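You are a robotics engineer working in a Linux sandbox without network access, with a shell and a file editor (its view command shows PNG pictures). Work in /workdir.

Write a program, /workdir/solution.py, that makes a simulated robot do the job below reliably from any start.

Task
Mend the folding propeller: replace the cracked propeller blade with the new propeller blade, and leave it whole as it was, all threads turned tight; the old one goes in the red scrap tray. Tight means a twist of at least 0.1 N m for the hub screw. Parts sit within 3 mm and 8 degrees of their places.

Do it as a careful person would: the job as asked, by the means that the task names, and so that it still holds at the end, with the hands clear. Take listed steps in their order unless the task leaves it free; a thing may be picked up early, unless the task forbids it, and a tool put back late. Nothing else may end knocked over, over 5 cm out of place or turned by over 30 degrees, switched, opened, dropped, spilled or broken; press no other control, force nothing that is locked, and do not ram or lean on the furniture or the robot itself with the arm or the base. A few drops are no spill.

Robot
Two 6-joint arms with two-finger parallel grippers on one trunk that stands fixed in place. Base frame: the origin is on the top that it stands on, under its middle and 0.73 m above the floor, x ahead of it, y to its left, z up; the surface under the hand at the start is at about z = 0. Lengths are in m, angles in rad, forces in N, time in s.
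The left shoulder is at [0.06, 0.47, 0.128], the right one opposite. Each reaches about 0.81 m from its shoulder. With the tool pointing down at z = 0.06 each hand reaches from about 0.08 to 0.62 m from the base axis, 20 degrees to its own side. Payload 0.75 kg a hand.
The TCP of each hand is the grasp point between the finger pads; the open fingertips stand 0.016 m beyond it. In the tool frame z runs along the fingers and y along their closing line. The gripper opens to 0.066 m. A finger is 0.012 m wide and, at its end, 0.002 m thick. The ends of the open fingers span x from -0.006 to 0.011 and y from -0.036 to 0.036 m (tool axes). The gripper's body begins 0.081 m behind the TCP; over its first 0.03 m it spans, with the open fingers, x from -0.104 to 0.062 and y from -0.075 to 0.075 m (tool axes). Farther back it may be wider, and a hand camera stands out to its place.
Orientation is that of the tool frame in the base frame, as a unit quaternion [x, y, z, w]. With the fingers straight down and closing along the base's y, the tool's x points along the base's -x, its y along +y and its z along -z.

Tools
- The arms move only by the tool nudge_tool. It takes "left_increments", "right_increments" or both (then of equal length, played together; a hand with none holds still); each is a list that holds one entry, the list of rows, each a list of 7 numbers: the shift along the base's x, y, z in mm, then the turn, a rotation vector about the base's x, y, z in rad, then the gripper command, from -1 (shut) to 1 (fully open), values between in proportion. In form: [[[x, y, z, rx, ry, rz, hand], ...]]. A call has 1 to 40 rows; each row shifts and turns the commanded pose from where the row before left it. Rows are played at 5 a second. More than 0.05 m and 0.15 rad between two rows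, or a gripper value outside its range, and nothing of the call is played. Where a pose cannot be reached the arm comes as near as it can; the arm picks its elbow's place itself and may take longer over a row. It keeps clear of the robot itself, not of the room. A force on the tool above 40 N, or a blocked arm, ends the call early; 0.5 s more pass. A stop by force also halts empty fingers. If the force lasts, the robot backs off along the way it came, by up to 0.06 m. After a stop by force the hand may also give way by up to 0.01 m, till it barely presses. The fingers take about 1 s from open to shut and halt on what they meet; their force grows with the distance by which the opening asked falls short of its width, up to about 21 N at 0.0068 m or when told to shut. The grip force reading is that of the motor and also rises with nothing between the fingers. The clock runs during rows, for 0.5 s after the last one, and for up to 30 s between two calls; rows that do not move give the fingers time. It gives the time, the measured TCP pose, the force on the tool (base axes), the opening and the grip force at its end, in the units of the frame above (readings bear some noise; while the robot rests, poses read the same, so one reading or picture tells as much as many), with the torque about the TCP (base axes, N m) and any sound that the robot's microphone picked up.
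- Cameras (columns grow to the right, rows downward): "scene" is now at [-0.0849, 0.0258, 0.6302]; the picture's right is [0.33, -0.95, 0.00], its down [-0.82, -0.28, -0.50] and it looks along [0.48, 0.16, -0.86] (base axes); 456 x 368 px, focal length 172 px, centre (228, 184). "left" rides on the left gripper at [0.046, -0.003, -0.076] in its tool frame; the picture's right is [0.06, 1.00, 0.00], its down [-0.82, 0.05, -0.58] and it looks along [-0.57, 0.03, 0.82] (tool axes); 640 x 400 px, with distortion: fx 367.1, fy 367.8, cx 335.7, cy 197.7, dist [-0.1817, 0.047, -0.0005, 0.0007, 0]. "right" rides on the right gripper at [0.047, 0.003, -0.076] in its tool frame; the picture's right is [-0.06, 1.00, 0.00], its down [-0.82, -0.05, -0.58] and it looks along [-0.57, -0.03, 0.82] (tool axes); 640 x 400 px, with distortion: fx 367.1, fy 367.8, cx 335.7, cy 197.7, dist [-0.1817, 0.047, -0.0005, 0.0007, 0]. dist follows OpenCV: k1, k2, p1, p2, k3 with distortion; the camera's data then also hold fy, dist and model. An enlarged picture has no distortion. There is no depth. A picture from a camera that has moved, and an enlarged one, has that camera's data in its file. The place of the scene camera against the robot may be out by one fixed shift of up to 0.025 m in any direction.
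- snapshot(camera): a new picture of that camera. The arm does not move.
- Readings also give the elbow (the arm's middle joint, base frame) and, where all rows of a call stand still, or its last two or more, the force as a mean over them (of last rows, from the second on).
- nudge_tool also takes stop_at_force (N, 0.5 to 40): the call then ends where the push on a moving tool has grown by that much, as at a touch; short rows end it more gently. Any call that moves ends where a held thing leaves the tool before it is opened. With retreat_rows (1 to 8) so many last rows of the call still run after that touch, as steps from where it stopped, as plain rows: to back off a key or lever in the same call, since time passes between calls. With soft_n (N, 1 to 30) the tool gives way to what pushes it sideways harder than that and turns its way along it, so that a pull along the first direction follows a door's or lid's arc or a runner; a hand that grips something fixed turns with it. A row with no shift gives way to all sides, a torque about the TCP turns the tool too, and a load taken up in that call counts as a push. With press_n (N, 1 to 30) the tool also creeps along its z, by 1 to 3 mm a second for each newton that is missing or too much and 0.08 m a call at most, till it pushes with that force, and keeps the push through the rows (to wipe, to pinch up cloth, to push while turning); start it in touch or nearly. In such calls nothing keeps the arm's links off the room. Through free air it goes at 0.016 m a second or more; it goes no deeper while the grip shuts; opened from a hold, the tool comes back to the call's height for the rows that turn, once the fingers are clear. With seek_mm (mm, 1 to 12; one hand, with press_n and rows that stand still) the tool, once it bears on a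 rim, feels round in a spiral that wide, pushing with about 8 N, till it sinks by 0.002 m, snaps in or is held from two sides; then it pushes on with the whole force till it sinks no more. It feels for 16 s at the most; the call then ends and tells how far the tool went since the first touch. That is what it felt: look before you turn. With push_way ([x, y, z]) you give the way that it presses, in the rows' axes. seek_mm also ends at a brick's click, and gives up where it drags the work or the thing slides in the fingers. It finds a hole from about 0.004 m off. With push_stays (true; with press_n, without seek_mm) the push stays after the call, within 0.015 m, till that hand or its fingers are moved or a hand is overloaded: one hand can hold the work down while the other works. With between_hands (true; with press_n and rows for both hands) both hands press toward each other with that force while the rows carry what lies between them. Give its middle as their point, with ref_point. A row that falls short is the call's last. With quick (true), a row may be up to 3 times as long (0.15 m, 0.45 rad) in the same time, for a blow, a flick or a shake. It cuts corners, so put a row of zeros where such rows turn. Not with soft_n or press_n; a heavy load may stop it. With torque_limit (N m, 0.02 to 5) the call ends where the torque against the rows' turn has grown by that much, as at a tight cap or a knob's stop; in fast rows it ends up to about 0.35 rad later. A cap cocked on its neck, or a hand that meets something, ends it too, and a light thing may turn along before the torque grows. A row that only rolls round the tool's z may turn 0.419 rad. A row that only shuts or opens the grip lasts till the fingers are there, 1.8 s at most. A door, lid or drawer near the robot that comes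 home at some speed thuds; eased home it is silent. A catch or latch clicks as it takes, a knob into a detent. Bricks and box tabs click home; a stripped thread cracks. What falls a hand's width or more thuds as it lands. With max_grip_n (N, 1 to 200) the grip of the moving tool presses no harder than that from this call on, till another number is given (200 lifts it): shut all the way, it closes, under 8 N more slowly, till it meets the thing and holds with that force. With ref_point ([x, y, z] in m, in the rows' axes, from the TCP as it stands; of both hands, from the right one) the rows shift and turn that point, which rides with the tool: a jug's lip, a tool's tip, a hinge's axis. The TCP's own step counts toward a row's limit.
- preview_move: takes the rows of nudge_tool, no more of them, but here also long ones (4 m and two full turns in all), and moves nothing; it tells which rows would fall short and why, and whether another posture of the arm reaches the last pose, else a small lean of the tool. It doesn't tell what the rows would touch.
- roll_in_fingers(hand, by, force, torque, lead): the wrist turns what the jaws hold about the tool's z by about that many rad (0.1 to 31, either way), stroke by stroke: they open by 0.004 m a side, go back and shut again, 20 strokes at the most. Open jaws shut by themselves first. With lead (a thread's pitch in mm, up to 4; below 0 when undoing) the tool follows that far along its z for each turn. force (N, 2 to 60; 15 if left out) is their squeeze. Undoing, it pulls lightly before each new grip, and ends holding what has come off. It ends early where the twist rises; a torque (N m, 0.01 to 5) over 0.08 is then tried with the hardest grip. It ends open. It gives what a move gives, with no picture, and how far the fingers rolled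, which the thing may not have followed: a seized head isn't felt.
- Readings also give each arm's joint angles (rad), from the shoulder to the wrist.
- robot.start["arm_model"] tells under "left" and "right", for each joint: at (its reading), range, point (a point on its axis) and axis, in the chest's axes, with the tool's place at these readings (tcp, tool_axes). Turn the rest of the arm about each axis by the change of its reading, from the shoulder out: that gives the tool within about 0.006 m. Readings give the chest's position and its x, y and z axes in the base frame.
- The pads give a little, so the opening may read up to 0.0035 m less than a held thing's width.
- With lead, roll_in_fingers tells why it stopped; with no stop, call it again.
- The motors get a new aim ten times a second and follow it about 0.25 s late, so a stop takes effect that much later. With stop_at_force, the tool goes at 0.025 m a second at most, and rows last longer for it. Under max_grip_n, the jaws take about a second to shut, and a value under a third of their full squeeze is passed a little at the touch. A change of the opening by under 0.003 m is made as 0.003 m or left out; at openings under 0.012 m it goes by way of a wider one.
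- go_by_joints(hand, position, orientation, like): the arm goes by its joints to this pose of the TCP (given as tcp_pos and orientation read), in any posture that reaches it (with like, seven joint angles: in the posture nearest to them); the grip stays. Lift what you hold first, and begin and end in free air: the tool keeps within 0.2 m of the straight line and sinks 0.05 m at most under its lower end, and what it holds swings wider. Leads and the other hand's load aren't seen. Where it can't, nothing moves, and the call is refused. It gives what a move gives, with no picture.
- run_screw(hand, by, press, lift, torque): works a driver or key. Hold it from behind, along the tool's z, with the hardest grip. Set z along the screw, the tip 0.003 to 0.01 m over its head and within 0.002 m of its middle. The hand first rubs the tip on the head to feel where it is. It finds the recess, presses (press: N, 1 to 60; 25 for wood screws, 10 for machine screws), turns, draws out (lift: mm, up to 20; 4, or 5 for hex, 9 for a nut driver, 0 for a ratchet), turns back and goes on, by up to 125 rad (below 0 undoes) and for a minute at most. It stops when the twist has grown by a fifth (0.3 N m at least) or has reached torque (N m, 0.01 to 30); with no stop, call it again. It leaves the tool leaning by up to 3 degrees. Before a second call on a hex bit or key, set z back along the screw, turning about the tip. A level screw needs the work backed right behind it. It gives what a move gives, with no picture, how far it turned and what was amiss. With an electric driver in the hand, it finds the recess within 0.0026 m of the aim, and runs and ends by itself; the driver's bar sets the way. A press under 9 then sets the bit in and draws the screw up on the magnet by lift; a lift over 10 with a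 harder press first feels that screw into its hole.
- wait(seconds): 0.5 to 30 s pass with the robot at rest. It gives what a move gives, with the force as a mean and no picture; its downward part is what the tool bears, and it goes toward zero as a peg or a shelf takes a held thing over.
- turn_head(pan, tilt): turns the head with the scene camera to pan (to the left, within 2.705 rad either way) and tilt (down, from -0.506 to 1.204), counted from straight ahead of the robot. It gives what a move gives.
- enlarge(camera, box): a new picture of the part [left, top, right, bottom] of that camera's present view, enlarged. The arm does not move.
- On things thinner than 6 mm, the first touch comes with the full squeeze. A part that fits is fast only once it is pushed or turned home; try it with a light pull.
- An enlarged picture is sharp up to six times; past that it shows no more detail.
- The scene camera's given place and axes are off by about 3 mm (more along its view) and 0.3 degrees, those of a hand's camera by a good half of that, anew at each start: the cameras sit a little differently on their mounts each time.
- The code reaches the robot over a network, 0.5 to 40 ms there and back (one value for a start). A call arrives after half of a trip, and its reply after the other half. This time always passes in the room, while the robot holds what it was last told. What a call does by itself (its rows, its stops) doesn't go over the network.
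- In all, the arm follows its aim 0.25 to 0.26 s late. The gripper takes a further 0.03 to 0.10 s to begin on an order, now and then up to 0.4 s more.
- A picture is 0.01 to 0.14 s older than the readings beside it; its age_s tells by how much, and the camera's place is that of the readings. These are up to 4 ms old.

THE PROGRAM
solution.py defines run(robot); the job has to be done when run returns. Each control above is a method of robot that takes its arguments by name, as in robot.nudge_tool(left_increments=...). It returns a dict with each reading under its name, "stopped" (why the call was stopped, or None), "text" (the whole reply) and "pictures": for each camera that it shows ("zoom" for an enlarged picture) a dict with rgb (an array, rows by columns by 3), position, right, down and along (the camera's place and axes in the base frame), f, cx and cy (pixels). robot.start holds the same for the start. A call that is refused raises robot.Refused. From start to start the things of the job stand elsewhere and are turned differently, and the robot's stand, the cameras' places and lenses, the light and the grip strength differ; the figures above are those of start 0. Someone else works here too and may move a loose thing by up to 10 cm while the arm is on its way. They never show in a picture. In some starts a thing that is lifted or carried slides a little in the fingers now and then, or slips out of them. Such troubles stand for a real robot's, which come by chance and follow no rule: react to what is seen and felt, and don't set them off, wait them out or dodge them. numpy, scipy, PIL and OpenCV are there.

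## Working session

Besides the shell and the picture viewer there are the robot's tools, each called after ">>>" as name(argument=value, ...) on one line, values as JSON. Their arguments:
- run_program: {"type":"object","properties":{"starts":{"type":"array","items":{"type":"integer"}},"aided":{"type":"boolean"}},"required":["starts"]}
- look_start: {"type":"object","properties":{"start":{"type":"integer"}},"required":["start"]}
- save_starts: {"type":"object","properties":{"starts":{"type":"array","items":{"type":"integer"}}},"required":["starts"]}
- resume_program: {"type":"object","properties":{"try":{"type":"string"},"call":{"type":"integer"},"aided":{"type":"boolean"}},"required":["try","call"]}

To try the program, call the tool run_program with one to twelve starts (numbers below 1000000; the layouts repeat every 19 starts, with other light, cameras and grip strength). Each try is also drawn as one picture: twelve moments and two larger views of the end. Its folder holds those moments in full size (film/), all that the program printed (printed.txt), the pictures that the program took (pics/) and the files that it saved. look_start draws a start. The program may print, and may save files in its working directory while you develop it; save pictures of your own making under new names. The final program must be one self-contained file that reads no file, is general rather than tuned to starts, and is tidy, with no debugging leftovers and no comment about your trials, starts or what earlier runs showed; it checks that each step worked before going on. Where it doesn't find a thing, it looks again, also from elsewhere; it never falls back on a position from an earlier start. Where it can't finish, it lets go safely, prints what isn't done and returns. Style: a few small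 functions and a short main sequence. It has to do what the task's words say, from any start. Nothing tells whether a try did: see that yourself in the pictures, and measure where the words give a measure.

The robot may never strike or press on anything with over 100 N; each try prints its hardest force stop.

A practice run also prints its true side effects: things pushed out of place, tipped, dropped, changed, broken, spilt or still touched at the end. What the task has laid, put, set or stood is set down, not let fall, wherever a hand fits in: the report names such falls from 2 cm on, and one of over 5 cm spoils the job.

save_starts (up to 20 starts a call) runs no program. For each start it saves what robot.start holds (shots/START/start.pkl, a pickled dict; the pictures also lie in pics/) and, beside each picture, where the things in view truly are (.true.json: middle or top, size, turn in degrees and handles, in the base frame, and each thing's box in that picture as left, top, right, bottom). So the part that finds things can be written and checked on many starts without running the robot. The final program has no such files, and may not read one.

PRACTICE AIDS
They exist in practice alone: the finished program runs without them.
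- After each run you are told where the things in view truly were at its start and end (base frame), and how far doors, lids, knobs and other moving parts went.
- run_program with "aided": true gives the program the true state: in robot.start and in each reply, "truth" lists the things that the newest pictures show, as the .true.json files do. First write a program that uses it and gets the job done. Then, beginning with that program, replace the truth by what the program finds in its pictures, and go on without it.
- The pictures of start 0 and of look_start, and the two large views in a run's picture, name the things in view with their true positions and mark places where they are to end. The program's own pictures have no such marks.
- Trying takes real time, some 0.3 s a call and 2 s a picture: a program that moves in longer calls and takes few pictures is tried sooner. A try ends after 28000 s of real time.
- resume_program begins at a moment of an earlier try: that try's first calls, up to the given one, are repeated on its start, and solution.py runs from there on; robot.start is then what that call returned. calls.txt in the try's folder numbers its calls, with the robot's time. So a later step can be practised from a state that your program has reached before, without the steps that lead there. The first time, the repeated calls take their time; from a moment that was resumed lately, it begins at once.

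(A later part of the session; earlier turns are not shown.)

```bash
cd /workdir; cat e_tight.py; for s in 112 119 120 122 123; do echo == $s; W=130 ./lg 107 $s '^  s .* 1 out' | awk '$5<0.3' | head -34 | cut -c1-125; done
```

```text
def main(robot):
    robot=Spy(robot);b=Bench(robot);rng=np.random.default_rng(int(abs(robot.start['left_tcp_pos'][0])*1e4))
    for _,step,part in STEPS[:2]: persist(b,step,getattr(b,part))
    b.right.jaws(0);print('GRIP',b.right.reply['right_gripper_force'])
    for s in b.screws:
        reach_screw(b,s,-1);stalls=0;goal=rng.uniform(.7,1.)
        while s.out<goal:
            stiff = s.out < .15 or stalls > 0 and s.out < 2
            stalls = 0 if stroke(b, s, -1, stiff * min(2 + 3 * stalls, 11)) else stalls + 1
    for s in b.screws:
        tighten(b,s);print('PAST',s.x,'%.0f'%(-360*s.out))
    rise(b.right)
== 112
 s -18 1 out 0.17 h -0.2 sh 1.00 P3 [ 0.2 -0.2 0.3] [-2.5 0. 0.3] gap 9.5 KEPT T z0 -32 e-1 y0.3 w0.22 L0.80 F-0
 s -18 1 out -0.01 h -0.8 sh 1.02 P3 [ 0.8 0.6 -0.3] [-1.6 0.1 0.1] gap 9.5 KEPT T z0 -96 e-1 y0.5 w0.22 L0.83 F-0
 s -18 1 out -0.03 h -1.1 sh 0.09 P3 [-0. -0.2 -0.5] [-0.4 0.2 0.4] gap 9.5 KEPT T z0 -102 e-0 y0.5 w0.23 L0.82 F-3
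 s -18 1 out -0.15 h -0.9 sh 0.71 P5 [-0. -0.4 0.5] [-1.5 0.2 0.5] gap 9.5 KEPT T z0 -147 e0 y0.4 w0.19 L0.84 F-2
 s -18 1 out -0.15 h -1.1 sh 0.01 P3 [ 0. -0.3 -0.1] [-2.8 -6.5 -0.4] gap 0.0 lost T z0 -146 e-2 y0.4 w0.17 L0.80 F-0
 s -18 1 out -0.22 h -1.2 sh 0.41 P5 [0.1 0.9 0.3] [-1.4 1.5 0.3] gap 9.5 KEPT T z0 -172 e-2 y0.5 w0.18 L0.83 F-1
 s -18 1 out -0.23 h -1.1 sh 0.03 P3 [ 0.2 0. -0.6] [-3.7 -2.9 -0.3] gap 7.6 lost T z0 -174 e-1 y0.4 w0.20 L0.85 F-0
 s -18 1 out -0.26 h -1.1 sh 0.16 P5 [ 0.9 1.5 -0.3] [-1.5 -1.9 0.4] gap 8.4 KEPT T z0 176 e-2 y0.3 w0.22 L0.83 F-2
 s -18 1 out -0.27 h -1.2 sh 0.06 P7 [ 0.1 0.4 -0.1] [-0.5 1. 0.1] gap 9.1 KEPT T z0 171 e-0 y0.5 w0.23 L0.84 F1
 s -18 1 out -0.28 h -1.2 sh 0.05 P7 [ 0.6 1.1 -0.7] [-0.7 1.4 -0.4] gap 9.5 KEPT T z0 167 e1 y0.5 w0.23 L0.84 F-2
 s 18 1 out 0.26 h 1.5 sh 1.04 P3 [ 0.2 0.5 -0.4] [ 1.6 0.7 -0.4] gap 9.1 KEPT T z0 8 e-2 y0.6 w0.11 L0.62 F0
 s 18 1 out 0.23 h 1.5 sh 0.23 P3 [-0. 1.6 0.3] [-3.5 4.2 0.3] gap 0.0 lost T z0 -5 e-1 y0.5 w0.17 L0.62 F-2
 s 18 1 out 0.08 h 1.3 sh 1.04 P5 [-0.2 -0.2 -0.5] [ 1.4 -0. 0.5] gap 9.5 KEPT T z0 -61 e-0 y0.5 w0.19 L0.58 F1
 s 18 1 out 0.07 h 1.3 sh 0.05 P3 [0.8 1.4 0.4] [-3.2 4.7 0.4] gap 0.0 lost T z0 -64 e0 y0.5 w0.18 L0.63 F-1
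 s 18 1 out -0.07 h 1.3 sh 0.92 P5 [-0.4 -0.2 -0.3] [1.5 0.5 0.1] gap 9.1 KEPT T z0 -113 e0 y0.6 w0.19 L0.59 F-2
 s 18 1 out -0.16 h 1.3 sh 0.65 P3 [-0.2 0.4 0.2] [1.1 1.1 0.2] gap 8.7 KEPT T z0 -147 e0 y0.5 w0.19 L0.64 F-1
 s 18 1 out -0.16 h 1.3 sh -0.00 P3 [1. 0.8 0.2] [-2.9 5.1 1.1] gap 0.0 lost T z0 -148 e1 y0.6 w0.20 L0.64 F-2
 s 18 1 out -0.16 h 1.2 sh 0.01 P5 [0.4 0.4 0.3] [-2.1 4.7 0.8] gap 0.0 lost T z0 -147 e-0 y0.6 w0.19 L0.64 F2
 s 18 1 out -0.16 h 1.2 sh -0.02 P7 [ 0.8 -0.7 -0. ] [-1.9 5.3 0.2] gap 0.0 lost T z0 -148 e2 y0.7 w0.18 L0.61 F-1
 s 18 1 out -0.16 h 1.2 sh 0.01 P7 [ 1.3 0.4 -0.1] [-1.9 5.6 -0. ] gap 0.0 lost T z0 -147 e0 y0.5 w0.20 L0.65 F2
 s 18 1 out -0.16 h 1.3 sh 0.01 P7 [-0.4 -0.7 -0. ] [1.2 3. 0.9] gap 4.6 lost T z0 -148 e1 y0.6 w0.20 L0.62 F-0
 s 18 1 out -0.16 h 1.2 sh 0.00 P7 [ 0.9 -0.2 0.3] [-1.7 5.1 0.9] gap 0.0 lost T z0 -148 e1 y0.6 w0.20 L0.66 F1
 s 18 1 out -0.16 h 1.5 sh 0.00 P7 [0.9 1.2 0.4] [-1.3 5.3 0.4] gap 0.0 lost T z0 -148 e1 y0.5 w0.20 L0.64 F-2
 s 18 1 out -0.16 h 1.2 sh -0.01 P7 [-0. -0.2 0.5] [-2. 5. 0.8] gap 0.0 lost T z0 -148 e1 y0.6 w0.20 L0.62 F-4
 s 18 1 out -0.16 h 1.2 sh 0.02 P7 [1. 1. 0.2] [-2.5 5.4 0.2] gap 0.0 lost T z0 -148 e0 y0.5 w0.19 L0.64 F0
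 s 18 1 out -0.16 h 1.3 sh -0.00 P7 [-0.3 0.1 0.1] [-2. 5.4 1.1] gap 0.0 lost T z0 -148 e0 y0.6 w0.20 L0.64 F-2
 s 18 1 out -0.16 h 1.3 sh 0.00 P7 [ 1.4 1.5 -0. ] [-1.4 5.3 0.4] gap 0.0 lost T z0 -148 e0 y0.6 w0.20 L0.65 F-1
 s 18 1 out -0.17 h 1.2 sh 0.01 P7 [-0.7 -0.5 -0.1] [-0.8 5.7 1.2] gap 0.0 lost T z0 -148 e-0 y0.6 w0.20 L0.61 F-1
 s 18 1 out -0.16 h 1.3 sh -0.01 P7 [0.4 1.1 0.4] [-3.6 4.5 0.4] gap 0.0 lost T z0 -148 e0 y0.6 w0.20 L0.62 F0
 s 18 1 out -0.16 h 1.2 sh 0.00 P7 [ 0. 0.2 -0.1] [-3.5 4.5 0.3] gap 0.0 lost T z0 -148 e0 y0.5 w0.20 L0.65 F0
 s 18 1 out -0.16 h 1.0 sh -0.01 P7 [ 0.4 -0.1 0.5] [-3.6 4.9 0.5] gap 0.0 lost T z0 -148 e0 y0.6 w0.18 L0.62 F0
 s 18 1 out -0.16 h 1.3 sh -0.01 P7 [1.3 2.1 0.8] [-1.8 5.5 0.4] gap 0.0 lost T z0 -148 e1 y0.5 w0.20 L0.67 F0
 s 18 1 out -0.16 h 1.3 sh -0.01 P7 [1.4 2.2 0.6] [-1.8 5.2 0.3] gap 0.0 lost T z0 -147 e0 y0.6 w0.21 L0.62 F-1
 s 18 1 out -0.16 h 1.2 sh -0.01 P7 [0.8 0.4 0.5] [-2. 4.9 0.6] gap 0.0 lost T z0 -147 e1 y0.6 w0.20 L0.61 F-1
== 119
 s -18 1 out 0.13 h -0.6 sh 1.00 P3 [ 0.3 0.5 -0.3] [-0.7 0.2 -0.9] gap 9.9 KEPT T z0 -46 e0 y0.0 w0.20 L0.86 F0
 s -18 1 out 0.14 h -0.8 sh -0.05 P3 [-1.3 -1.5 -0.8] [ 3.8 -3.8 -0.2] gap 0.0 lost T z0 -43 e1 y0.3 w0.22 L0.86 F1
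 s -18 1 out -0.04 h -1.1 sh 0.99 P5 [-0.4 -0.2 -1.2] [-2. 0.4 -0.3] gap 9.9 KEPT T z0 -104 e-1 y0.4 w0.23 L0.84 F-3
 s -18 1 out -0.03 h -1.2 sh -0.04 P3 [-0.5 -0.3 -0.8] [-1.2 0.6 -0.8] gap 9.9 KEPT T z0 -132 e29 y0.7 w0.06 L0.47 F2
 s -18 1 out -0.07 h -1.1 sh 0.20 P5 [ 1.1 1. -1.7] [ 0.1 1. -1.4] gap 9.5 KEPT T z0 -144 e29 y0.3 w0.13 L0.42 F1
 s -18 1 out -0.12 h -1.2 sh 0.30 P7 [ 0.7 0.9 -1.5] [-0.1 1.1 -2.1] gap 9.9 KEPT T z0 -150 e16 y-0.2 w0.12 L0.43 F-0
 s 18 1 out 0.25 h 1.2 sh 1.09 P3 [0.5 0.1 0. ] [ 0.7 -0.3 0. ] gap 9.9 KEPT T z0 0 e-0 y0.6 w0.14 L0.64 F0
 s 18 1 out 0.10 h 1.2 sh 1.06 P3 [0.7 0.1 0.6] [ 0.3 -0. 0.3] gap 9.9 KEPT T z0 -56 e1 y0.7 w0.20 L0.62 F2
 s 18 1 out -0.04 h 1.0 sh 0.99 P3 [0.4 0.2 0.4] [ 0.9 1. -0.1] gap 9.5 KEPT T z0 -106 e0 y0.6 w0.18 L0.64 F0
 s 18 1 out -0.05 h 1.0 sh 0.01 P3 [ 0.1 -0.1 0.7] [2.5 5.2 1.7] gap 0.0 lost T z0 -106 e-0 y0.5 w0.17 L0.68 F-2
 s 18 1 out -0.08 h 1.2 sh 0.21 P5 [0.8 1.2 0.9] [1. 5.3 1.6] gap 0.0 lost T z0 -118 e1 y0.6 w0.18 L0.65 F0
 s 18 1 out -0.10 h 1.2 sh 0.16 P7 [1. 0.6 0.4] [2.2 4.9 1. ] gap 0.0 lost T z0 -125 e-0 y0.6 w0.19 L0.66 F2
 s 18 1 out -0.10 h 1.0 sh 0.02 P7 [1. 1. 0.6] [-1.2 5.9 0.6] gap 0.0 lost T z0 -127 e1 y0.6 w0.19 L0.67 F0
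 s 18 1 out -0.10 h 1.2 sh 0.01 P7 [0.6 0.9 0.2] [-0.4 5.9 1.3] gap 0.0 lost T z0 -128 e1 y0.5 w0.19 L0.66 F1
 s 18 1 out -0.10 h 1.3 sh 0.01 P7 [1.2 1.3 0.3] [-0.6 5.8 1.2] gap 0.0 lost T z0 -131 e4 y0.6 w0.16 L0.64 F-2
 s 18 1 out -0.14 h 1.2 sh 0.23 P7 [0.6 0.3 0.1] [2.3 4.5 1.2] gap 0.0 lost T z0 -140 e1 y0.6 w0.20 L0.60 F-1
 s 18 1 out -0.14 h 1.2 sh 0.05 P7 [ 1.3 1. -0.2] [0.9 5.6 0.3] gap 0.0 lost T z0 -142 e1 y0.6 w0.19 L0.61 F-2
 s 18 1 out -0.14 h 1.3 sh -0.01 P7 [0.9 1.8 0.9] [-1. 5.4 0.3] gap 0.0 lost T z0 -142 e1 y0.5 w0.20 L0.63 F-3
 s 18 1 out -0.14 h 1.2 sh -0.03 P7 [1.4 1.3 0.4] [-1. 5.7 0.4] gap 0.0 lost T z0 -140 e0 y0.6 w0.20 L0.63 F-1
 s 18 1 out -0.14 h 1.2 sh 0.03 P7 [0.7 0.1 0.9] [1.5 5.2 1.3] gap 0.0 lost T z-1 -142 e1 y0.6 w0.19 L0.66 F2
 s 18 1 out -0.14 h 1.2 sh -0.01 P7 [-0.6 -0.1 -0.2] [ 0.5 5.1 -0. ] gap 0.0 lost T z0 -142 e1 y0.6 w0.20 L0.63 F1
 s 18 1 out -0.15 h 1.2 sh 0.03 P7 [ 0.4 -0.1 -0.3] [0.4 5.2 0.8] gap 0.0 lost T z0 -143 e1 y0.5 w0.20 L0.65 F-0
 s 18 1 out -0.15 h 1.2 sh 0.01 P7 [ 0.5 -0.4 0.3] [1.3 5.1 1.4] gap 0.0 lost T z-1 -143 e0 y0.6 w0.20 L0.64 F1
 s 18 1 out -0.15 h 1.2 sh -0.01 P7 [ 1. 1.6 -0.3] [-1.3 6. 1.3] gap 0.0 lost T z0 -142 e0 y0.4 w0.21 L0.64 F-1
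 s 18 1 out -0.15 h 1.2 sh 0.01 P7 [1. 1.5 0.4] [1.3 5. 0.8] gap 0.0 lost T z0 -143 e0 y0.4 w0.22 L0.65 F-2
 s 18 1 out -0.14 h 1.2 sh -0.02 P7 [0.3 0.5 0.8] [0.9 5.1 1.5] gap 0.0 lost T z0 -143 e1 y0.6 w0.19 L0.63 F1
 s 18 1 out -0.14 h 1.2 sh 0.00 P7 [ 1.3 1.5 -0.1] [-1.8 5.7 0.7] gap 0.0 lost T z-1 -142 e0 y0.5 w0.19 L0.66 F1
 s 18 1 out -0.15 h 1.2 sh 0.02 P7 [ 0.6 0.4 -0.2] [2.1 4.7 0.8] gap 0.0 lost T z0 -144 e1 y0.4 w0.21 L0.65 F-0
 s 18 1 out -0.15 h 1.2 sh 0.01 P7 [1.4 1.9 0.8] [-2.3 5.4 0.5] gap 0.0 lost T z0 -143 e-0 y0.5 w0.20 L0.64 F0
 s 18 1 out -0.15 h 1.2 sh 0.00 P7 [ 0.5 -0.3 0.3] [1.8 4.9 1.3] gap 0.0 lost T z0 -143 e-0 y0.6 w0.19 L0.64 F0
 s 18 1 out -0.15 h 1.0 sh -0.02 P7 [ 0. 0.9 -0.5] [-2.1 5.4 0. ] gap 0.0 lost T z0 -143 e1 y0.5 w0.19 L0.65 F-1
 s 18 1 out -0.15 h 1.0 sh 0.00 P7 [0.5 1. 0.4] [-1. 6. 1.] gap 0.0 lost T z0 -143 e1 y0.5 w0.19 L0.61 F1
 s 18 1 out -0.15 h 1.3 sh 0.01 P7 [ 1.6 2.1 -0.5] [-2.4 5.2 -0. ] gap 0.0 lost T z0 -143 e0 y0.6 w0.20 L0.58 F1
 s 18 1 out -0.15 h 1.5 sh -0.02 P7 [0.1 2.7 0. ] [-4. 4.5 -0.1] gap 0.0 lost T z0 -142 e0 y0.5 w0.20 L0.65 F2
== 120
 s -18 1 out 0.17 h -0.6 sh 1.00 P3 [-0.1 1. 0.8] [-0.6 1. 0.5] gap 9.9 KEPT T z0 -30 e1 y0.3 w0.23 L0.84 F-1
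 s -18 1 out -0.00 h -0.8 sh 1.01 P3 [-0.1 -0. -0.2] [-1. 0.1 -0.2] gap 9.6 KEPT T z0 -92 e-1 y0.4 w0.22 L0.84 F-1
 s -18 1 out -0.11 h -0.8 sh 0.64 P3 [0.3 1.2 0.3] [-1.2 1.8 1.2] gap 9.6 KEPT T z0 -134 e0 y0.6 w0.20 L0.84 F2
 s -18 1 out -0.17 h -0.8 sh 0.29 P3 [ 0.4 0.2 -0. ] [-0.7 1.9 0.9] gap 9.6 KEPT T z0 -151 e-1 y0.6 w0.19 L0.82 F-3
 s -18 1 out -0.18 h -0.6 sh 0.08 P5 [0.6 1. 0.8] [-0.7 1.5 1.2] gap 9.6 KEPT T z0 -156 e-1 y0.5 w0.18 L0.83 F-2
 s -18 1 out -0.19 h -0.9 sh 0.07 P7 [0.3 0.7 0.4] [-0.3 1.2 0.8] gap 9.6 KEPT T z0 -160 e-1 y0.5 w0.17 L0.84 F0
 s 18 1 out 0.20 h 1.3 sh 1.16 P3 [1.1 0.8 0.6] [0.6 0.9 0. ] gap 9.6 KEPT T z0 -17 e-1 y0.5 w0.21 L0.60 F2
 s 18 1 out 0.04 h 0.9 sh 1.16 P3 [0.2 0.9 0.8] [0.6 1.3 0.4] gap 9.4 KEPT T z0 -74 e-2 y0.6 w0.16 L0.67 F2
 s 18 1 out -0.09 h 1.0 sh 0.93 P3 [ 1. -0.3 -0.1] [ 1.3 -0.5 -0.1] gap 9.6 KEPT T z0 -123 e1 y0.5 w0.19 L0.63 F1
 s 18 1 out -0.10 h 0.9 sh 0.06 P3 [0.2 0.1 0.3] [-1.2 5.3 0.7] gap 0.0 lost T z0 -125 e-0 y0.5 w0.18 L0.67 F-2
 s 18 1 out -0.13 h 0.9 sh 0.24 P5 [-0. 0.4 0.4] [0.4 5.8 1.5] gap 0.0 lost T z0 -138 e1 y0.4 w0.19 L0.66 F0
 s 18 1 out -0.13 h 1.0 sh 0.01 P7 [ 0.2 0.8 -0.7] [-2.1 5.8 -0.2] gap 0.0 lost T z0 -138 e1 y0.6 w0.19 L0.67 F1
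 s 18 1 out -0.14 h 1.2 sh 0.05 P7 [0.6 0.2 0.4] [0.6 5.1 1.7] gap 0.0 lost T z0 -140 e1 y0.5 w0.20 L0.67 F-2
 s 18 1 out -0.14 h 0.9 sh -0.01 P7 [0.4 0.5 0.6] [0.1 5.5 1. ] gap 0.0 lost T z-1 -140 e1 y0.5 w0.20 L0.69 F1
 s 18 1 out -0.14 h 0.9 sh 0.02 P7 [0.8 0.1 1.2] [1. 5.3 1.7] gap 0.0 lost T z-1 -141 e1 y0.6 w0.20 L0.67 F2
 s 18 1 out -0.15 h 0.9 sh 0.03 P7 [ 0.3 -0.1 0.3] [0.2 5. 1.1] gap 0.0 lost T z0 -142 e1 y0.6 w0.21 L0.69 F1
 s 18 1 out -0.15 h 1.0 sh 0.03 P7 [0.5 0.6 0.5] [1. 3.1 1.9] gap 4.7 lost T z0 -142 e-1 y0.5 w0.21 L0.69 F-0
 s 18 1 out -0.14 h 1.0 sh -0.05 P7 [1. 0.9 1. ] [0.6 5.6 1.1] gap 0.0 lost T z0 -142 e2 y0.6 w0.19 L0.66 F-1
 s 18 1 out -0.15 h 0.9 sh 0.03 P7 [0.9 0.9 0.5] [0.4 5.5 1.6] gap 0.0 lost T z0 -142 e0 y0.5 w0.19 L0.67 F-0
 s 18 1 out -0.15 h 0.9 sh 0.01 P7 [-0.4 0.1 0.3] [0.6 5.3 0.7] gap 0.0 lost T z0 -143 e1 y0.5 w0.21 L0.66 F-0
 s 18 1 out -0.14 h 1.0 sh -0.03 P7 [ 1.2 -0.3 -0.4] [-2.5 5.2 0.7] gap 0.0 lost T z0 -143 e2 y0.5 w0.17 L0.65 F-3
 s 18 1 out -0.15 h 0.9 sh 0.02 P7 [0.6 1. 0.3] [0.9 5.6 0.4] gap 0.0 lost T z0 -143 e1 y0.5 w0.16 L0.65 F2
 s 18 1 out -0.15 h 0.6 sh 0.01 P7 [1.1 0.6 1. ] [-2.8 4.4 1. ] gap 0.0 lost T z-1 -143 e1 y0.5 w0.20 L0.62 F2
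 s 18 1 out -0.16 h 0.9 sh 0.11 P7 [-0.2 -0.6 0.3] [-0.2 -0.7 0. ] gap 9.9 KEPT T z0 -148 e0 y0.5 w0.20 L0.64 F2
 s 18 1 out -0.16 h 0.9 sh -0.00 P7 [ 1.1 -0.1 0.6] [-0.4 5.6 1.7] gap 0.0 lost T z0 -148 e0 y0.5 w0.21 L0.67 F0
 s 18 1 out -0.16 h 0.9 sh -0.00 P7 [0. 0.1 0.2] [-4.4 4.4 0.5] gap 0.0 lost T z0 -148 e0 y0.5 w0.21 L0.69 F-1
 s 18 1 out -0.16 h 0.9 sh -0.00 P7 [-0.1 0.7 0.8] [-2.6 4.9 1.4] gap 0.0 lost T z0 -147 e-0 y0.5 w0.20 L0.67 F-0
 s 18 1 out -0.16 h 0.9 sh -0.01 P7 [ 0.7 -0.3 0.9] [1.4 4.8 1.5] gap 0.0 lost T z0 -147 e0 y0.6 w0.21 L0.69 F-1
 s 18 1 out -0.16 h 1.0 sh -0.02 P7 [2. 0.2 0.8] [-4.1 4.7 1. ] gap 0.0 lost T z0 -147 e1 y0.6 w0.20 L0.66 F1
 s 18 1 out -0.16 h 0.9 sh -0.00 P7 [0.8 0.5 0.4] [-3.1 4.5 0.8] gap 0.0 lost T z0 -147 e1 y0.5 w0.21 L0.67 F-1
 s 18 1 out -0.16 h 0.9 sh 0.01 P7 [0.7 1. 0.9] [-2.4 5.6 0.8] gap 0.0 lost T z0 -147 e1 y0.5 w0.19 L0.66 F0
 s 18 1 out -0.16 h 0.7 sh 0.00 P7 [0.9 1.4 0.4] [-3.1 5.9 0.5] gap 0.0 lost T z-1 -146 e-1 y0.6 w0.22 L0.65 F1
 s 18 1 out -0.16 h 0.9 sh 0.00 P7 [1.1 0.1 0.8] [-1.5 5.8 0.9] gap 0.0 lost T z0 -146 e-1 y0.6 w0.22 L0.66 F0
 s 18 1 out -0.16 h 0.9 sh -0.01 P7 [0.9 2. 1.1] [-3.1 5. 1.1] gap 0.0 lost T z0 -146 e-0 y0.6 w0.21 L0.67 F-1
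== 122
 s -18 1 out 0.29 h 0.3 sh 0.01 P7 [-0.4 -0.2 -0.9] [-3.3 -3.4 -0.4] gap 5.6 lost T z0 -164 e-1 y-0.1 w0.17 L0.76 F-3
 s -18 1 out 0.29 h -0.0 sh 0.01 P7 [ 0.3 0.5 -0.6] [-3.7 -2.5 -0.7] gap 7.0 lost T z0 -166 e0 y-0.1 w0.17 L0.79 F-1
 s -18 1 out 0.27 h -0.0 sh 0.13 P7 [1.6 2. 0.1] [-2.7 -2.2 -0.5] gap 8.0 lost T z0 -171 e-2 y0.0 w0.19 L0.83 F-4
 s -18 1 out 0.26 h -0.0 sh 0.07 P7 [ 1. 1.8 -0.6] [-2.9 -1.9 -0.6] gap 8.4 KEPT T z0 -176 e-1 y0.1 w0.20 L0.79 F2
 s -18 1 out 0.26 h -0.2 sh 0.04 P7 [-0.1 0.6 -1.1] [-3.1 -1.9 -0.1] gap 8.8 KEPT T z0 -180 e0 y0.2 w0.21 L0.75 F-3
 s -18 1 out 0.25 h -0.0 sh 0.01 P7 [ 0.2 -0.1 -0.6] [-3.1 -5.4 -0.2] gap 0.0 lost T z0 -179 e-1 y-0.2 w0.21 L0.76 F-3
 s -18 1 out 0.25 h -0.0 sh -0.01 P7 [ 0.8 0.8 -0.2] [-3.7 -2. -0.5] gap 7.3 lost T z0 180 e0 y-0.1 w0.19 L0.73 F1
 s -18 1 out 0.26 h -0.0 sh -0.00 P7 [ 0.8 -0.6 -0.2] [ 0.9 -5.7 0.2] gap 0.0 lost T z0 -179 e-1 y-0.2 w0.19 L0.81 F-0
 s -18 1 out 0.25 h -0.0 sh 0.05 P7 [0.4 1.6 0.3] [-0.3 2.1 0.3] gap 9.5 KEPT T z0 178 e-1 y-0.2 w0.21 L0.79 F-3
 s -18 1 out 0.24 h -0.3 sh 0.03 P7 [1.2 2.3 0.1] [-1. 2.4 0.1] gap 9.5 KEPT T z0 177 e-1 y-0.2 w0.22 L0.76 F-1
 s 18 1 out 0.15 h 0.6 sh 1.00 P3 [0.2 0.2 0.5] [ 1.9 -0.1 0.8] gap 9.5 KEPT T z0 -36 e1 y-0.3 w0.22 L0.63 F2
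 s 18 1 out -0.02 h 0.6 sh 1.01 P3 [0.3 0.3 0.8] [ 2.1 -0.7 0.8] gap 9.5 KEPT T z0 -97 e0 y-0.3 w0.21 L0.62 F-4
 s 18 1 out -0.23 h 0.3 sh 1.26 P3 [0.4 0.9 2.5] [-3.7 4.7 1.9] gap 0.0 lost T z0 -83 e-0 y-0.2 w0.16 L0.65 F2
 s 18 1 out -0.33 h 0.3 sh 0.56 P3 [1.2 1.6 0.5] [2.8 6. 1. ] gap 0.0 lost T z0 -117 e-0 y-0.2 w0.20 L0.68 F2
 s 18 1 out -0.40 h 0.3 sh 0.43 P3 [0.8 1. 0.9] [3.4 2.6 0.9] gap 8.0 lost T z-1 -144 e1 y-0.3 w0.19 L0.65 F4
 s 18 1 out -0.42 h 0.3 sh 0.10 P3 [ 0.4 -0.2 0.6] [3.9 4.3 1.3] gap 0.0 lost T z0 -150 e0 y-0.3 w0.18 L0.66 F-4
 s 18 1 out -0.41 h 0.3 sh -0.03 P5 [0.6 0.7 1.1] [-1.4 6.2 1.4] gap 0.0 lost T z0 -149 e1 y-0.2 w0.17 L0.65 F0
 s 18 1 out -0.41 h 0.1 sh -0.03 P7 [2. 2.4 0.9] [-0.3 6.4 0.8] gap 0.0 lost T z0 -148 e2 y-0.3 w0.19 L0.65 F-0
 s 18 1 out -0.41 h 0.1 sh 0.00 P7 [1.1 0.8 0.3] [-2. 6.3 1.4] gap 0.0 lost T z-1 -147 e1 y-0.4 w0.18 L0.62 F3
 s 18 1 out -0.40 h 0.1 sh -0.01 P7 [1. 0.2 1. ] [-1.1 5.7 1.1] gap 0.0 lost T z0 -146 e0 y-0.3 w0.19 L0.62 F-1
 s 18 1 out -0.46 h 0.3 sh 0.35 P7 [-0.8 -0.2 0.8] [ 1.6 -1.1 1.3] gap 9.8 KEPT T z-1 -167 e0 y-0.3 w0.17 L0.62 F2
 s 18 1 out -0.47 h 0.3 sh 0.06 P3 [-0.4 0.2 -0. ] [3.2 5.5 2.1] gap 0.0 lost T z0 -168 e-2 y-0.2 w0.13 L0.68 F-2
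 s 18 1 out -0.46 h 0.3 sh -0.05 P5 [1.5 1.8 1.4] [0.8 6.8 1.4] gap 0.0 lost T z0 -168 e1 y-0.3 w0.17 L0.63 F-3
 s 18 1 out -0.48 h 0.1 sh 0.06 P7 [0.8 1.7 1.1] [1.3 6. 1.7] gap 0.0 lost T z-1 -170 e-1 y-0.3 w0.13 L0.65 F1
 s 18 1 out -0.55 h -2.0 sh 0.42 P7 [-0.1 1. 1.5] [1.3 6.6 1.9] gap 0.0 lost T z0 -169 e-28 y-0.9 w0.07 L0.40 F-3
 s 18 1 out -0.72 h 0.1 sh 1.02 P3 [ 0.3 -0.1 0.4] [2.3 3. 1. ] gap 9.1 KEPT T z0 -169 e0 y-0.3 w0.17 L0.63 F-3
 s 18 1 out -0.72 h 0.3 sh 0.00 P3 [0.6 1.1 0.8] [0. 6.1 3.9] gap 0.0 lost T z0 -170 e1 y-0.2 w0.18 L0.60 F-2
 s 18 1 out -0.73 h 0.1 sh 0.07 P5 [-0.7 -0.5 0.5] [ 0.8 -0.6 0.1] gap 9.5 KEPT T z0 -173 e-1 y-0.3 w0.19 L0.58 F-2
 s 18 1 out -0.73 h 0.3 sh -0.00 P7 [-0. 0. 0.5] [4.1 4.7 1.1] gap 0.0 lost T z0 -173 e-0 y-0.3 w0.17 L0.63 F-1
 s 18 1 out -0.73 h 0.3 sh -0.01 P7 [-0.6 -0.6 0.8] [2.6 5.2 1.4] gap 0.0 lost T z0 -173 e0 y-0.4 w0.18 L0.62 F-2
 s 18 1 out -0.73 h 0.3 sh -0.01 P7 [ 0.7 -0.3 0.4] [1.5 5.8 1.5] gap 0.0 lost T z0 -172 e-0 y-0.3 w0.16 L0.66 F-0
 s 18 1 out -0.72 h 0.3 sh -0.03 P7 [0.7 1.6 0.6] [-0.3 5.6 1.1] gap 0.0 lost T z0 -171 e1 y-0.2 w0.16 L0.65 F-3
 s 18 1 out -0.73 h 0.3 sh 0.02 P7 [-0.2 -0. -0. ] [1.1 6.4 0.8] gap 0.0 lost T z0 -171 e-0 y-0.4 w0.17 L0.63 F-0
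 s 18 1 out -0.73 h 0.4 sh 0.02 P7 [ 0.1 -0.6 1.1] [3.1 2.9 1.2] gap 8.0 lost T z0 -173 e1 y-0.3 w0.16 L0.61 F-1
== 123
 s -18 1 out 0.16 h -0.8 sh 0.99 P3 [0.4 1.1 0.9] [-0.7 1.2 0.9] gap 9.6 KEPT T z0 -35 e0 y0.2 w0.23 L0.85 F0
 s -18 1 out -0.02 h -0.9 sh 1.02 P3 [1.3 1. 0.7] [-0.7 0.6 0.7] gap 9.3 KEPT T z0 -98 e-1 y0.4 w0.23 L0.85 F1
 s -18 1 out -0.14 h -0.8 sh 0.71 P3 [-0.2 0.8 0.8] [-1.1 0.8 1.1] gap 9.3 KEPT T z0 -144 e-0 y0.5 w0.18 L0.83 F1
 s -18 1 out -0.23 h -0.9 sh 0.50 P3 [0.2 0.4 1.1] [-0.8 1.3 1.1] gap 9.6 KEPT T z0 -173 e-2 y0.6 w0.20 L0.82 F-1
 s -18 1 out -0.25 h -0.9 sh 0.14 P3 [ 0.6 -0.1 0.3] [-0.1 1.6 1.2] gap 9.0 KEPT T z0 176 e-0 y0.4 w0.22 L0.83 F1
 s -18 1 out -0.26 h -1.1 sh 0.06 P5 [0.2 0.3 0.7] [-2.4 -2.7 1.2] gap 8.3 lost T z0 173 e-1 y0.5 w0.23 L0.82 F1
 s -18 1 out -0.27 h -1.1 sh 0.05 P7 [0.8 1.1 1.6] [-2.1 -1.2 1.9] gap 8.3 lost T z0 170 e-1 y0.5 w0.23 L0.83 F1
 s -18 1 out -0.28 h -1.1 sh 0.05 P7 [-0.9 0.2 1. ] [-1.3 0.4 1. ] gap 9.6 KEPT T z0 166 e-1 y0.6 w0.22 L0.83 F2
 s -18 1 out -0.29 h -1.1 sh 0.03 P7 [0.8 0.6 0.9] [-0.6 0.7 0.8] gap 9.6 KEPT T z0 163 e0 y0.4 w0.23 L0.83 F-1
 s 18 1 out 0.21 h 1.3 sh 1.11 P3 [-0.2 0.6 0.5] [0.5 1.3 0.5] gap 9.3 KEPT T z0 -13 e-2 y0.5 w0.18 L0.61 F1
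 s 18 1 out 0.09 h 1.3 sh 1.00 P3 [0.7 0.1 0.4] [1.3 0.5 0.4] gap 9.6 KEPT T z0 -60 e1 y0.6 w0.19 L0.64 F1
 s 18 1 out -0.04 h 1.0 sh 1.02 P3 [0.2 0.6 1. ] [1.3 2.3 1. ] gap 8.3 lost T z0 -103 e-1 y0.6 w0.18 L0.63 F-3
 s 18 1 out -0.15 h 1.3 sh 0.90 P3 [0.3 1.2 0.6] [1.2 0.8 0.6] gap 9.6 KEPT T z0 -144 e1 y0.5 w0.20 L0.60 F0
 s 18 1 out -0.15 h 1.2 sh 0.05 P3 [0.1 1. 0.6] [1. 5.7 1.6] gap 0.0 lost T z-1 -146 e0 y0.4 w0.20 L0.65 F2
 s 18 1 out -0.15 h 1.2 sh -0.04 P5 [-0.1 0.7 0.6] [-1.3 5.7 1. ] gap 0.0 lost T z0 -145 e1 y0.4 w0.20 L0.65 F-1
 s 18 1 out -0.14 h 1.3 sh -0.03 P7 [0.4 0.5 0.4] [-3.2 5.1 0.5] gap 0.0 lost T z0 -143 e1 y0.5 w0.19 L0.67 F-2
 s 18 1 out -0.14 h 1.2 sh -0.02 P7 [-0.3 0.7 1.1] [-2.6 5.4 1.4] gap 0.0 lost T z0 -143 e1 y0.4 w0.18 L0.64 F-2
 s 18 1 out -0.14 h 1.3 sh 0.01 P7 [0.1 1.1 0. ] [-3. 6.2 1. ] gap 0.0 lost T z0 -142 e-0 y0.5 w0.21 L0.67 F-3
 s 18 1 out -0.14 h 1.3 sh -0.04 P7 [0.4 0.9 0.2] [-2. 5.1 0.7] gap 0.0 lost T z0 -142 e1 y0.4 w0.19 L0.66 F-1
 s 18 1 out -0.20 h 1.3 sh 0.47 P7 [ 0.7 -0.6 0.7] [0.6 1.8 0.5] gap 8.3 lost T z0 -161 e-0 y0.4 w0.17 L0.62 F-3
 s 18 1 out -0.19 h 1.2 sh -0.02 P3 [-0. 0.3 0.3] [-2.5 5.2 1. ] gap 0.0 lost T z0 -160 e-1 y0.5 w0.17 L0.65 F1
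 s 18 1 out -0.20 h 1.2 sh 0.01 P5 [0.5 0.2 0.3] [-3.6 5. 1.3] gap 0.0 lost T z0 -160 e-1 y0.4 w0.16 L0.63 F-0
 s 18 1 out -0.19 h 1.2 sh -0.05 P7 [0.2 0.6 0.8] [-5. 4.4 0.8] gap 0.0 lost T z0 -159 e0 y0.4 w0.18 L0.65 F-0
 s 18 1 out -0.19 h 1.3 sh -0.02 P7 [0.8 0.6 0.5] [-3.8 4.7 0.4] gap 0.0 lost T z0 -158 e0 y0.4 w0.16 L0.63 F0
 s 18 1 out -0.18 h 1.2 sh -0.03 P7 [-0.2 0.5 0.2] [-3.4 5. 1.2] gap 0.0 lost T z0 -156 e-0 y0.3 w0.18 L0.65 F0
 s 18 1 out -0.18 h 1.2 sh -0.02 P7 [1.3 0.5 0.7] [-4.6 4.4 0.4] gap 0.0 lost T z0 -156 e0 y0.3 w0.17 L0.65 F-1
 s 18 1 out -0.18 h 1.0 sh -0.02 P7 [ 0.5 -0.4 0.8] [-3.2 4.7 0.8] gap 0.0 lost T z-1 -155 e0 y0.4 w0.20 L0.65 F3
 s 18 1 out -0.18 h 1.3 sh -0.00 P7 [0.5 0.3 0.9] [-4.6 4.4 1. ] gap 0.0 lost T z0 -154 e-0 y0.4 w0.19 L0.64 F-4
 s 18 1 out -0.17 h 1.3 sh -0.05 P7 [0.1 0.5 0.3] [-4.6 5. 0.3] gap 0.0 lost T z0 -153 e1 y0.4 w0.19 L0.67 F-2
 s 18 1 out -0.17 h 1.2 sh 0.01 P7 [ 0.3 0.2 -0.1] [-4.3 4.4 0.6] gap 0.0 lost T z0 -153 e0 y0.4 w0.19 L0.64 F-4
 s 18 1 out -0.17 h 1.2 sh 0.00 P7 [-0.3 1.3 -0.1] [-2.3 5.7 0.9] gap 0.0 lost T z0 -153 e0 y0.4 w0.19 L0.63 F0
 s 18 1 out -0.17 h 1.2 sh -0.03 P7 [0.7 0.4 0.5] [-5.2 4.3 0.6] gap 0.0 lost T z0 -152 e1 y0.5 w0.18 L0.64 F-2
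 s 18 1 out -0.17 h 1.2 sh 0.00 P7 [0.5 0.1 0.3] [-2.2 5.8 0.8] gap 0.0 lost T z0 -151 e-0 y0.4 w0.19 L0.64 F-2
 s 18 1 out -0.17 h 1.3 sh -0.01 P7 [0.6 1.3 1.1] [-4.1 4.9 1.1] gap 0.0 lost T z0 -151 e-0 y0.5 w0.19 L0.65 F-1
```

```bash
cd /workdir; sed -n 1,62p models.py | cut -c1-190; ls runs/107_start119 | head -20; grep -n 'def dump(' -A14 dev.py
```

```text
# ---------------------------------------------------------------- the things: convex hulls, each with its kind of edge

def aerofoil(profile):
    return np.vstack([grid([x], (-half, half), [z]) for x, half, z in profile])


def moved(T, outlines):
    return [(apply(T, hull), channel) for hull, channel in outlines]


def toned(outlines, channel):
    return [(hull, channel) for hull, _ in outlines]


BASE = [(grid((-30, 30), (-180, 180), (0, 6)), 'blue')] + [
    (lathe([(4.3, 8.4)], x, y), 'light') for x in (-19.5, 19.5) for y in (-110, 110)]
MOTOR = [(lathe([(32.5, 52), (32.5, 60.5), (31, 62)]), 'solid')]
RING = lathe([(11.4, 0), (12, .6), (12, 9.4), (11.4, 10)])
OTHER_RING = RING + (0, 18, 62), 'dark'
BARE_HUB = MOTOR + [(lathe([(3, 62), (3, 97), (1.9, 99)]), 'dark'), OTHER_RING]
FORK = [(grid((13 * side, 17.5 * side), (-164, -152), (62, 70.5)), 'any') for side in (-1, 1)]
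CAP = [(lathe([(26.7, 0), (26.7, 7.3), (14, 25), (11.4, 31.2), (6.5, 34.3), (2, 36)]), 'orange')]
PLATE = [(lathe([(27, 0), (27, 3.3), (26.3, 4)]), 'any'), (lathe([(7.5, 4), (7.5, 15.5)]), 'any')]
SCREW = [(lathe([(5.25, 0), (5.25, 2.7), (4.4, 4)]), 'any')]
BLOCK = [(grid((-35, 35), (-15, 15), [7]), 'light')]
TRAY = [(grid((-115, 115), (-37.5, 37.5), (0, 22)), 'red')]
AEROFOIL = [(aerofoil([(33, 12.2, 3.5), (43, 15.2, 3.5), (58, 16.5, 3), (76, 16.3, 3), (104, 14.2, 2.5), (125, 12.2, 2),
                       (150, 8.6, 2), (162, 5.9, 1.5), (168, 1.5, 1.5)]), 'any')]
BLADE = [(RING, 'any'), (lathe([(5.2, 10)]), 'any'), *AEROFOIL]
RING_FACE = [(lathe([(12, 9.4), (11.4, 10)]), 'any'), BLADE[1]]
LOOSE_BLADE = toned(BLADE[::2], 'slate') + BLADE[1:2]

CAP_SEAT, PLATE_SEAT, BLADE_SEAT = flat(0, 0, 75), flat(0, 0, 72, np.pi / 2), flat(0, -18, 62, -np.pi / 2)
OTHER_SEAT = flat(0, 0, 0, np.pi) @ BLADE_SEAT
BLOCK_CORNERS = [flat(29.5 * a, 9.5 * b, 7, turn - a * b * np.pi / 4) for a, b, turn in product((-1, 1), (-1, 1), (0, np.pi))]
UPRIGHTS = [lathe([(32.5, 6), (32.5, 35), (32.5, 62), (3, 99)], n=12)] + [
    grid((-17, 0, 17), (152 * side, 164 * side), (6, 40, 72)) for side in (-1, 1)]
TRAY_RIM = np.vstack([grid(np.r_[-115:116:10], (-37.5, 37.5), [22]), grid((-115, 115), np.r_[-30:31:10], [22])])
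BLADE_BOX = grid(np.r_[0:169:21], (-17, 17), (0, 10))

BLADE_MIDDLE = (78, 0, 5)
PLATE_RESTS = [pose(), flat(0, 0, 7)]
BLADE_RESTS = [pose(), flat(0, 0, 7), flat(0, 0, 62)] + [
    pose((0, 0, z), (0, slope, 0)) for a in np.radians(np.r_[4:42:4]) for z, slope in ((2 + 12 * a, -a), (168 * np.sin(a), a))]

# Points of a thing and round it, with the colour that each group shows.
JIG_MARKS = [(grid((-24, -18), np.r_[-150:-59:15, 60:151:15], [6]), 'blue'), (lathe([(10, 88), (20, 88)], n=8), 'orange'),
             (grid([-42], np.r_[-170:171:20], [0]), 'mat')]
TRAY_MARKS = [(grid(np.r_[-108:109:18], (-28, 0, 28), [15]), 'red'), (grid((-130, 130), (-20, 0, 20), [15]), 'mat')]
BLOCK_MARKS = [(grid(np.r_[-30:31:10], (-9, 9), [7]), 'white'),
               (np.vstack([grid(np.r_[-30:31:15], (-24, 24), [4]), grid((-44, 44), (-10, 0, 10), [4])]), 'mat')]
CAP_MARKS = [(lathe([(r, z)], n=12), colour) for r, z, colour in ((10, 20, 'orange'), (20, 10, 'orange'), (42, 0, 'not_orange'))]
PLATE_MARKS = [(lathe([(r, 4)], n=12), 'grey') for r in (10, 22)] + [(arc, 'ground') for arc in np.split(lathe([(34, 2)], n=16), 4)]
BLADE_MARKS = [(lathe([(8.5, 10)], n=10), 'slate'),
               (np.vstack([grid(np.r_[18:131:14], [0], [4]), grid((60, 80, 100), (-10, 10), [4])]), 'slate')] + [
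    (np.array([(-22, 6, 4), (22, 16, 4), (150, 18, 4), (178, 4, 4), *grid(np.r_[0:141:20], [24], [4])]) * (1, side, 1), 'not_slate')
    for side in (-1, 1)]
SCRAP_MARKS = [(BLADE_MARKS[1][0] + (0, 0, 4), 'grey'), (grid(np.r_[0:161:20], (-26, 26), [8]), 'red')]
NEW_HINTS, OLD_HINTS = [[(BLADE_MARKS[1][0], 'mid_tone'), (grid((146, 152, 158), (-3, 3), [3]), tip)]
                        for tip in ('rather_warm', 'rather_pale')]
calls.txt
d001.pkl
d007.pkl
d013.pkl
d019.pkl
d025.pkl
d031.pkl
d037.pkl
d043.pkl
d049.pkl
d055.pkl
d061.pkl
d067.pkl
d073.pkl
d079.pkl
d085.pkl
d091.pkl
d097.pkl
d103.pkl
d109.pkl
76:def dump(b,view,x,best,wave):
77-    p=apply(b.plate.pose,(x,0,0));t=[a for a in st() if abs(a[1]-p[1])<15]
78-    TRUE[0]='T z%d %d e%.0f'%(t[0][2]-73,t[0][3],(np.degrees(np.angle(wave)/4)-t[0][3]+45)%90-45) if t else ''
79-    TRUE[0]+=' y%.1f w%.2f'%(best[1],abs(wave)/120)
80-    ND[0]+=1
81-    if ND[0]%6==1:
82-        v=dict(view.__dict__);v['eye']=view.eye.pose;v.pop('channels',0);v.pop('colours',0);v['image']=np.clip(v['image'],0,255).astype(np.uint8)
83-        pickle.dump(dict(view=v,plate=b.plate.pose,x=x,truth=t,best=best),open('d%03d.pkl'%ND[0],'wb'))
84-def resume(robot,folder,name):
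85-    robot=Spy(robot);b=restore(robot,folder+'/'+name+'.pkl');relink(b);todo=STEPS[[s[1].__name__ for s in STEPS].index(name):]
86-    for _,step,part in todo:
87-        stage(b,step.__name__);persist(b,step,getattr(b,part))
88-    let_go(b);stage(b,'end')
89-def relink(b):
90-    b.new.outlines=b.old.outlines=BLADE;b.cap.grips=CAP_GRIPS;b.plate.grips=PLATE_GRIPS;b.new.grips=b.old.grips=BLADE_GRIPS
```

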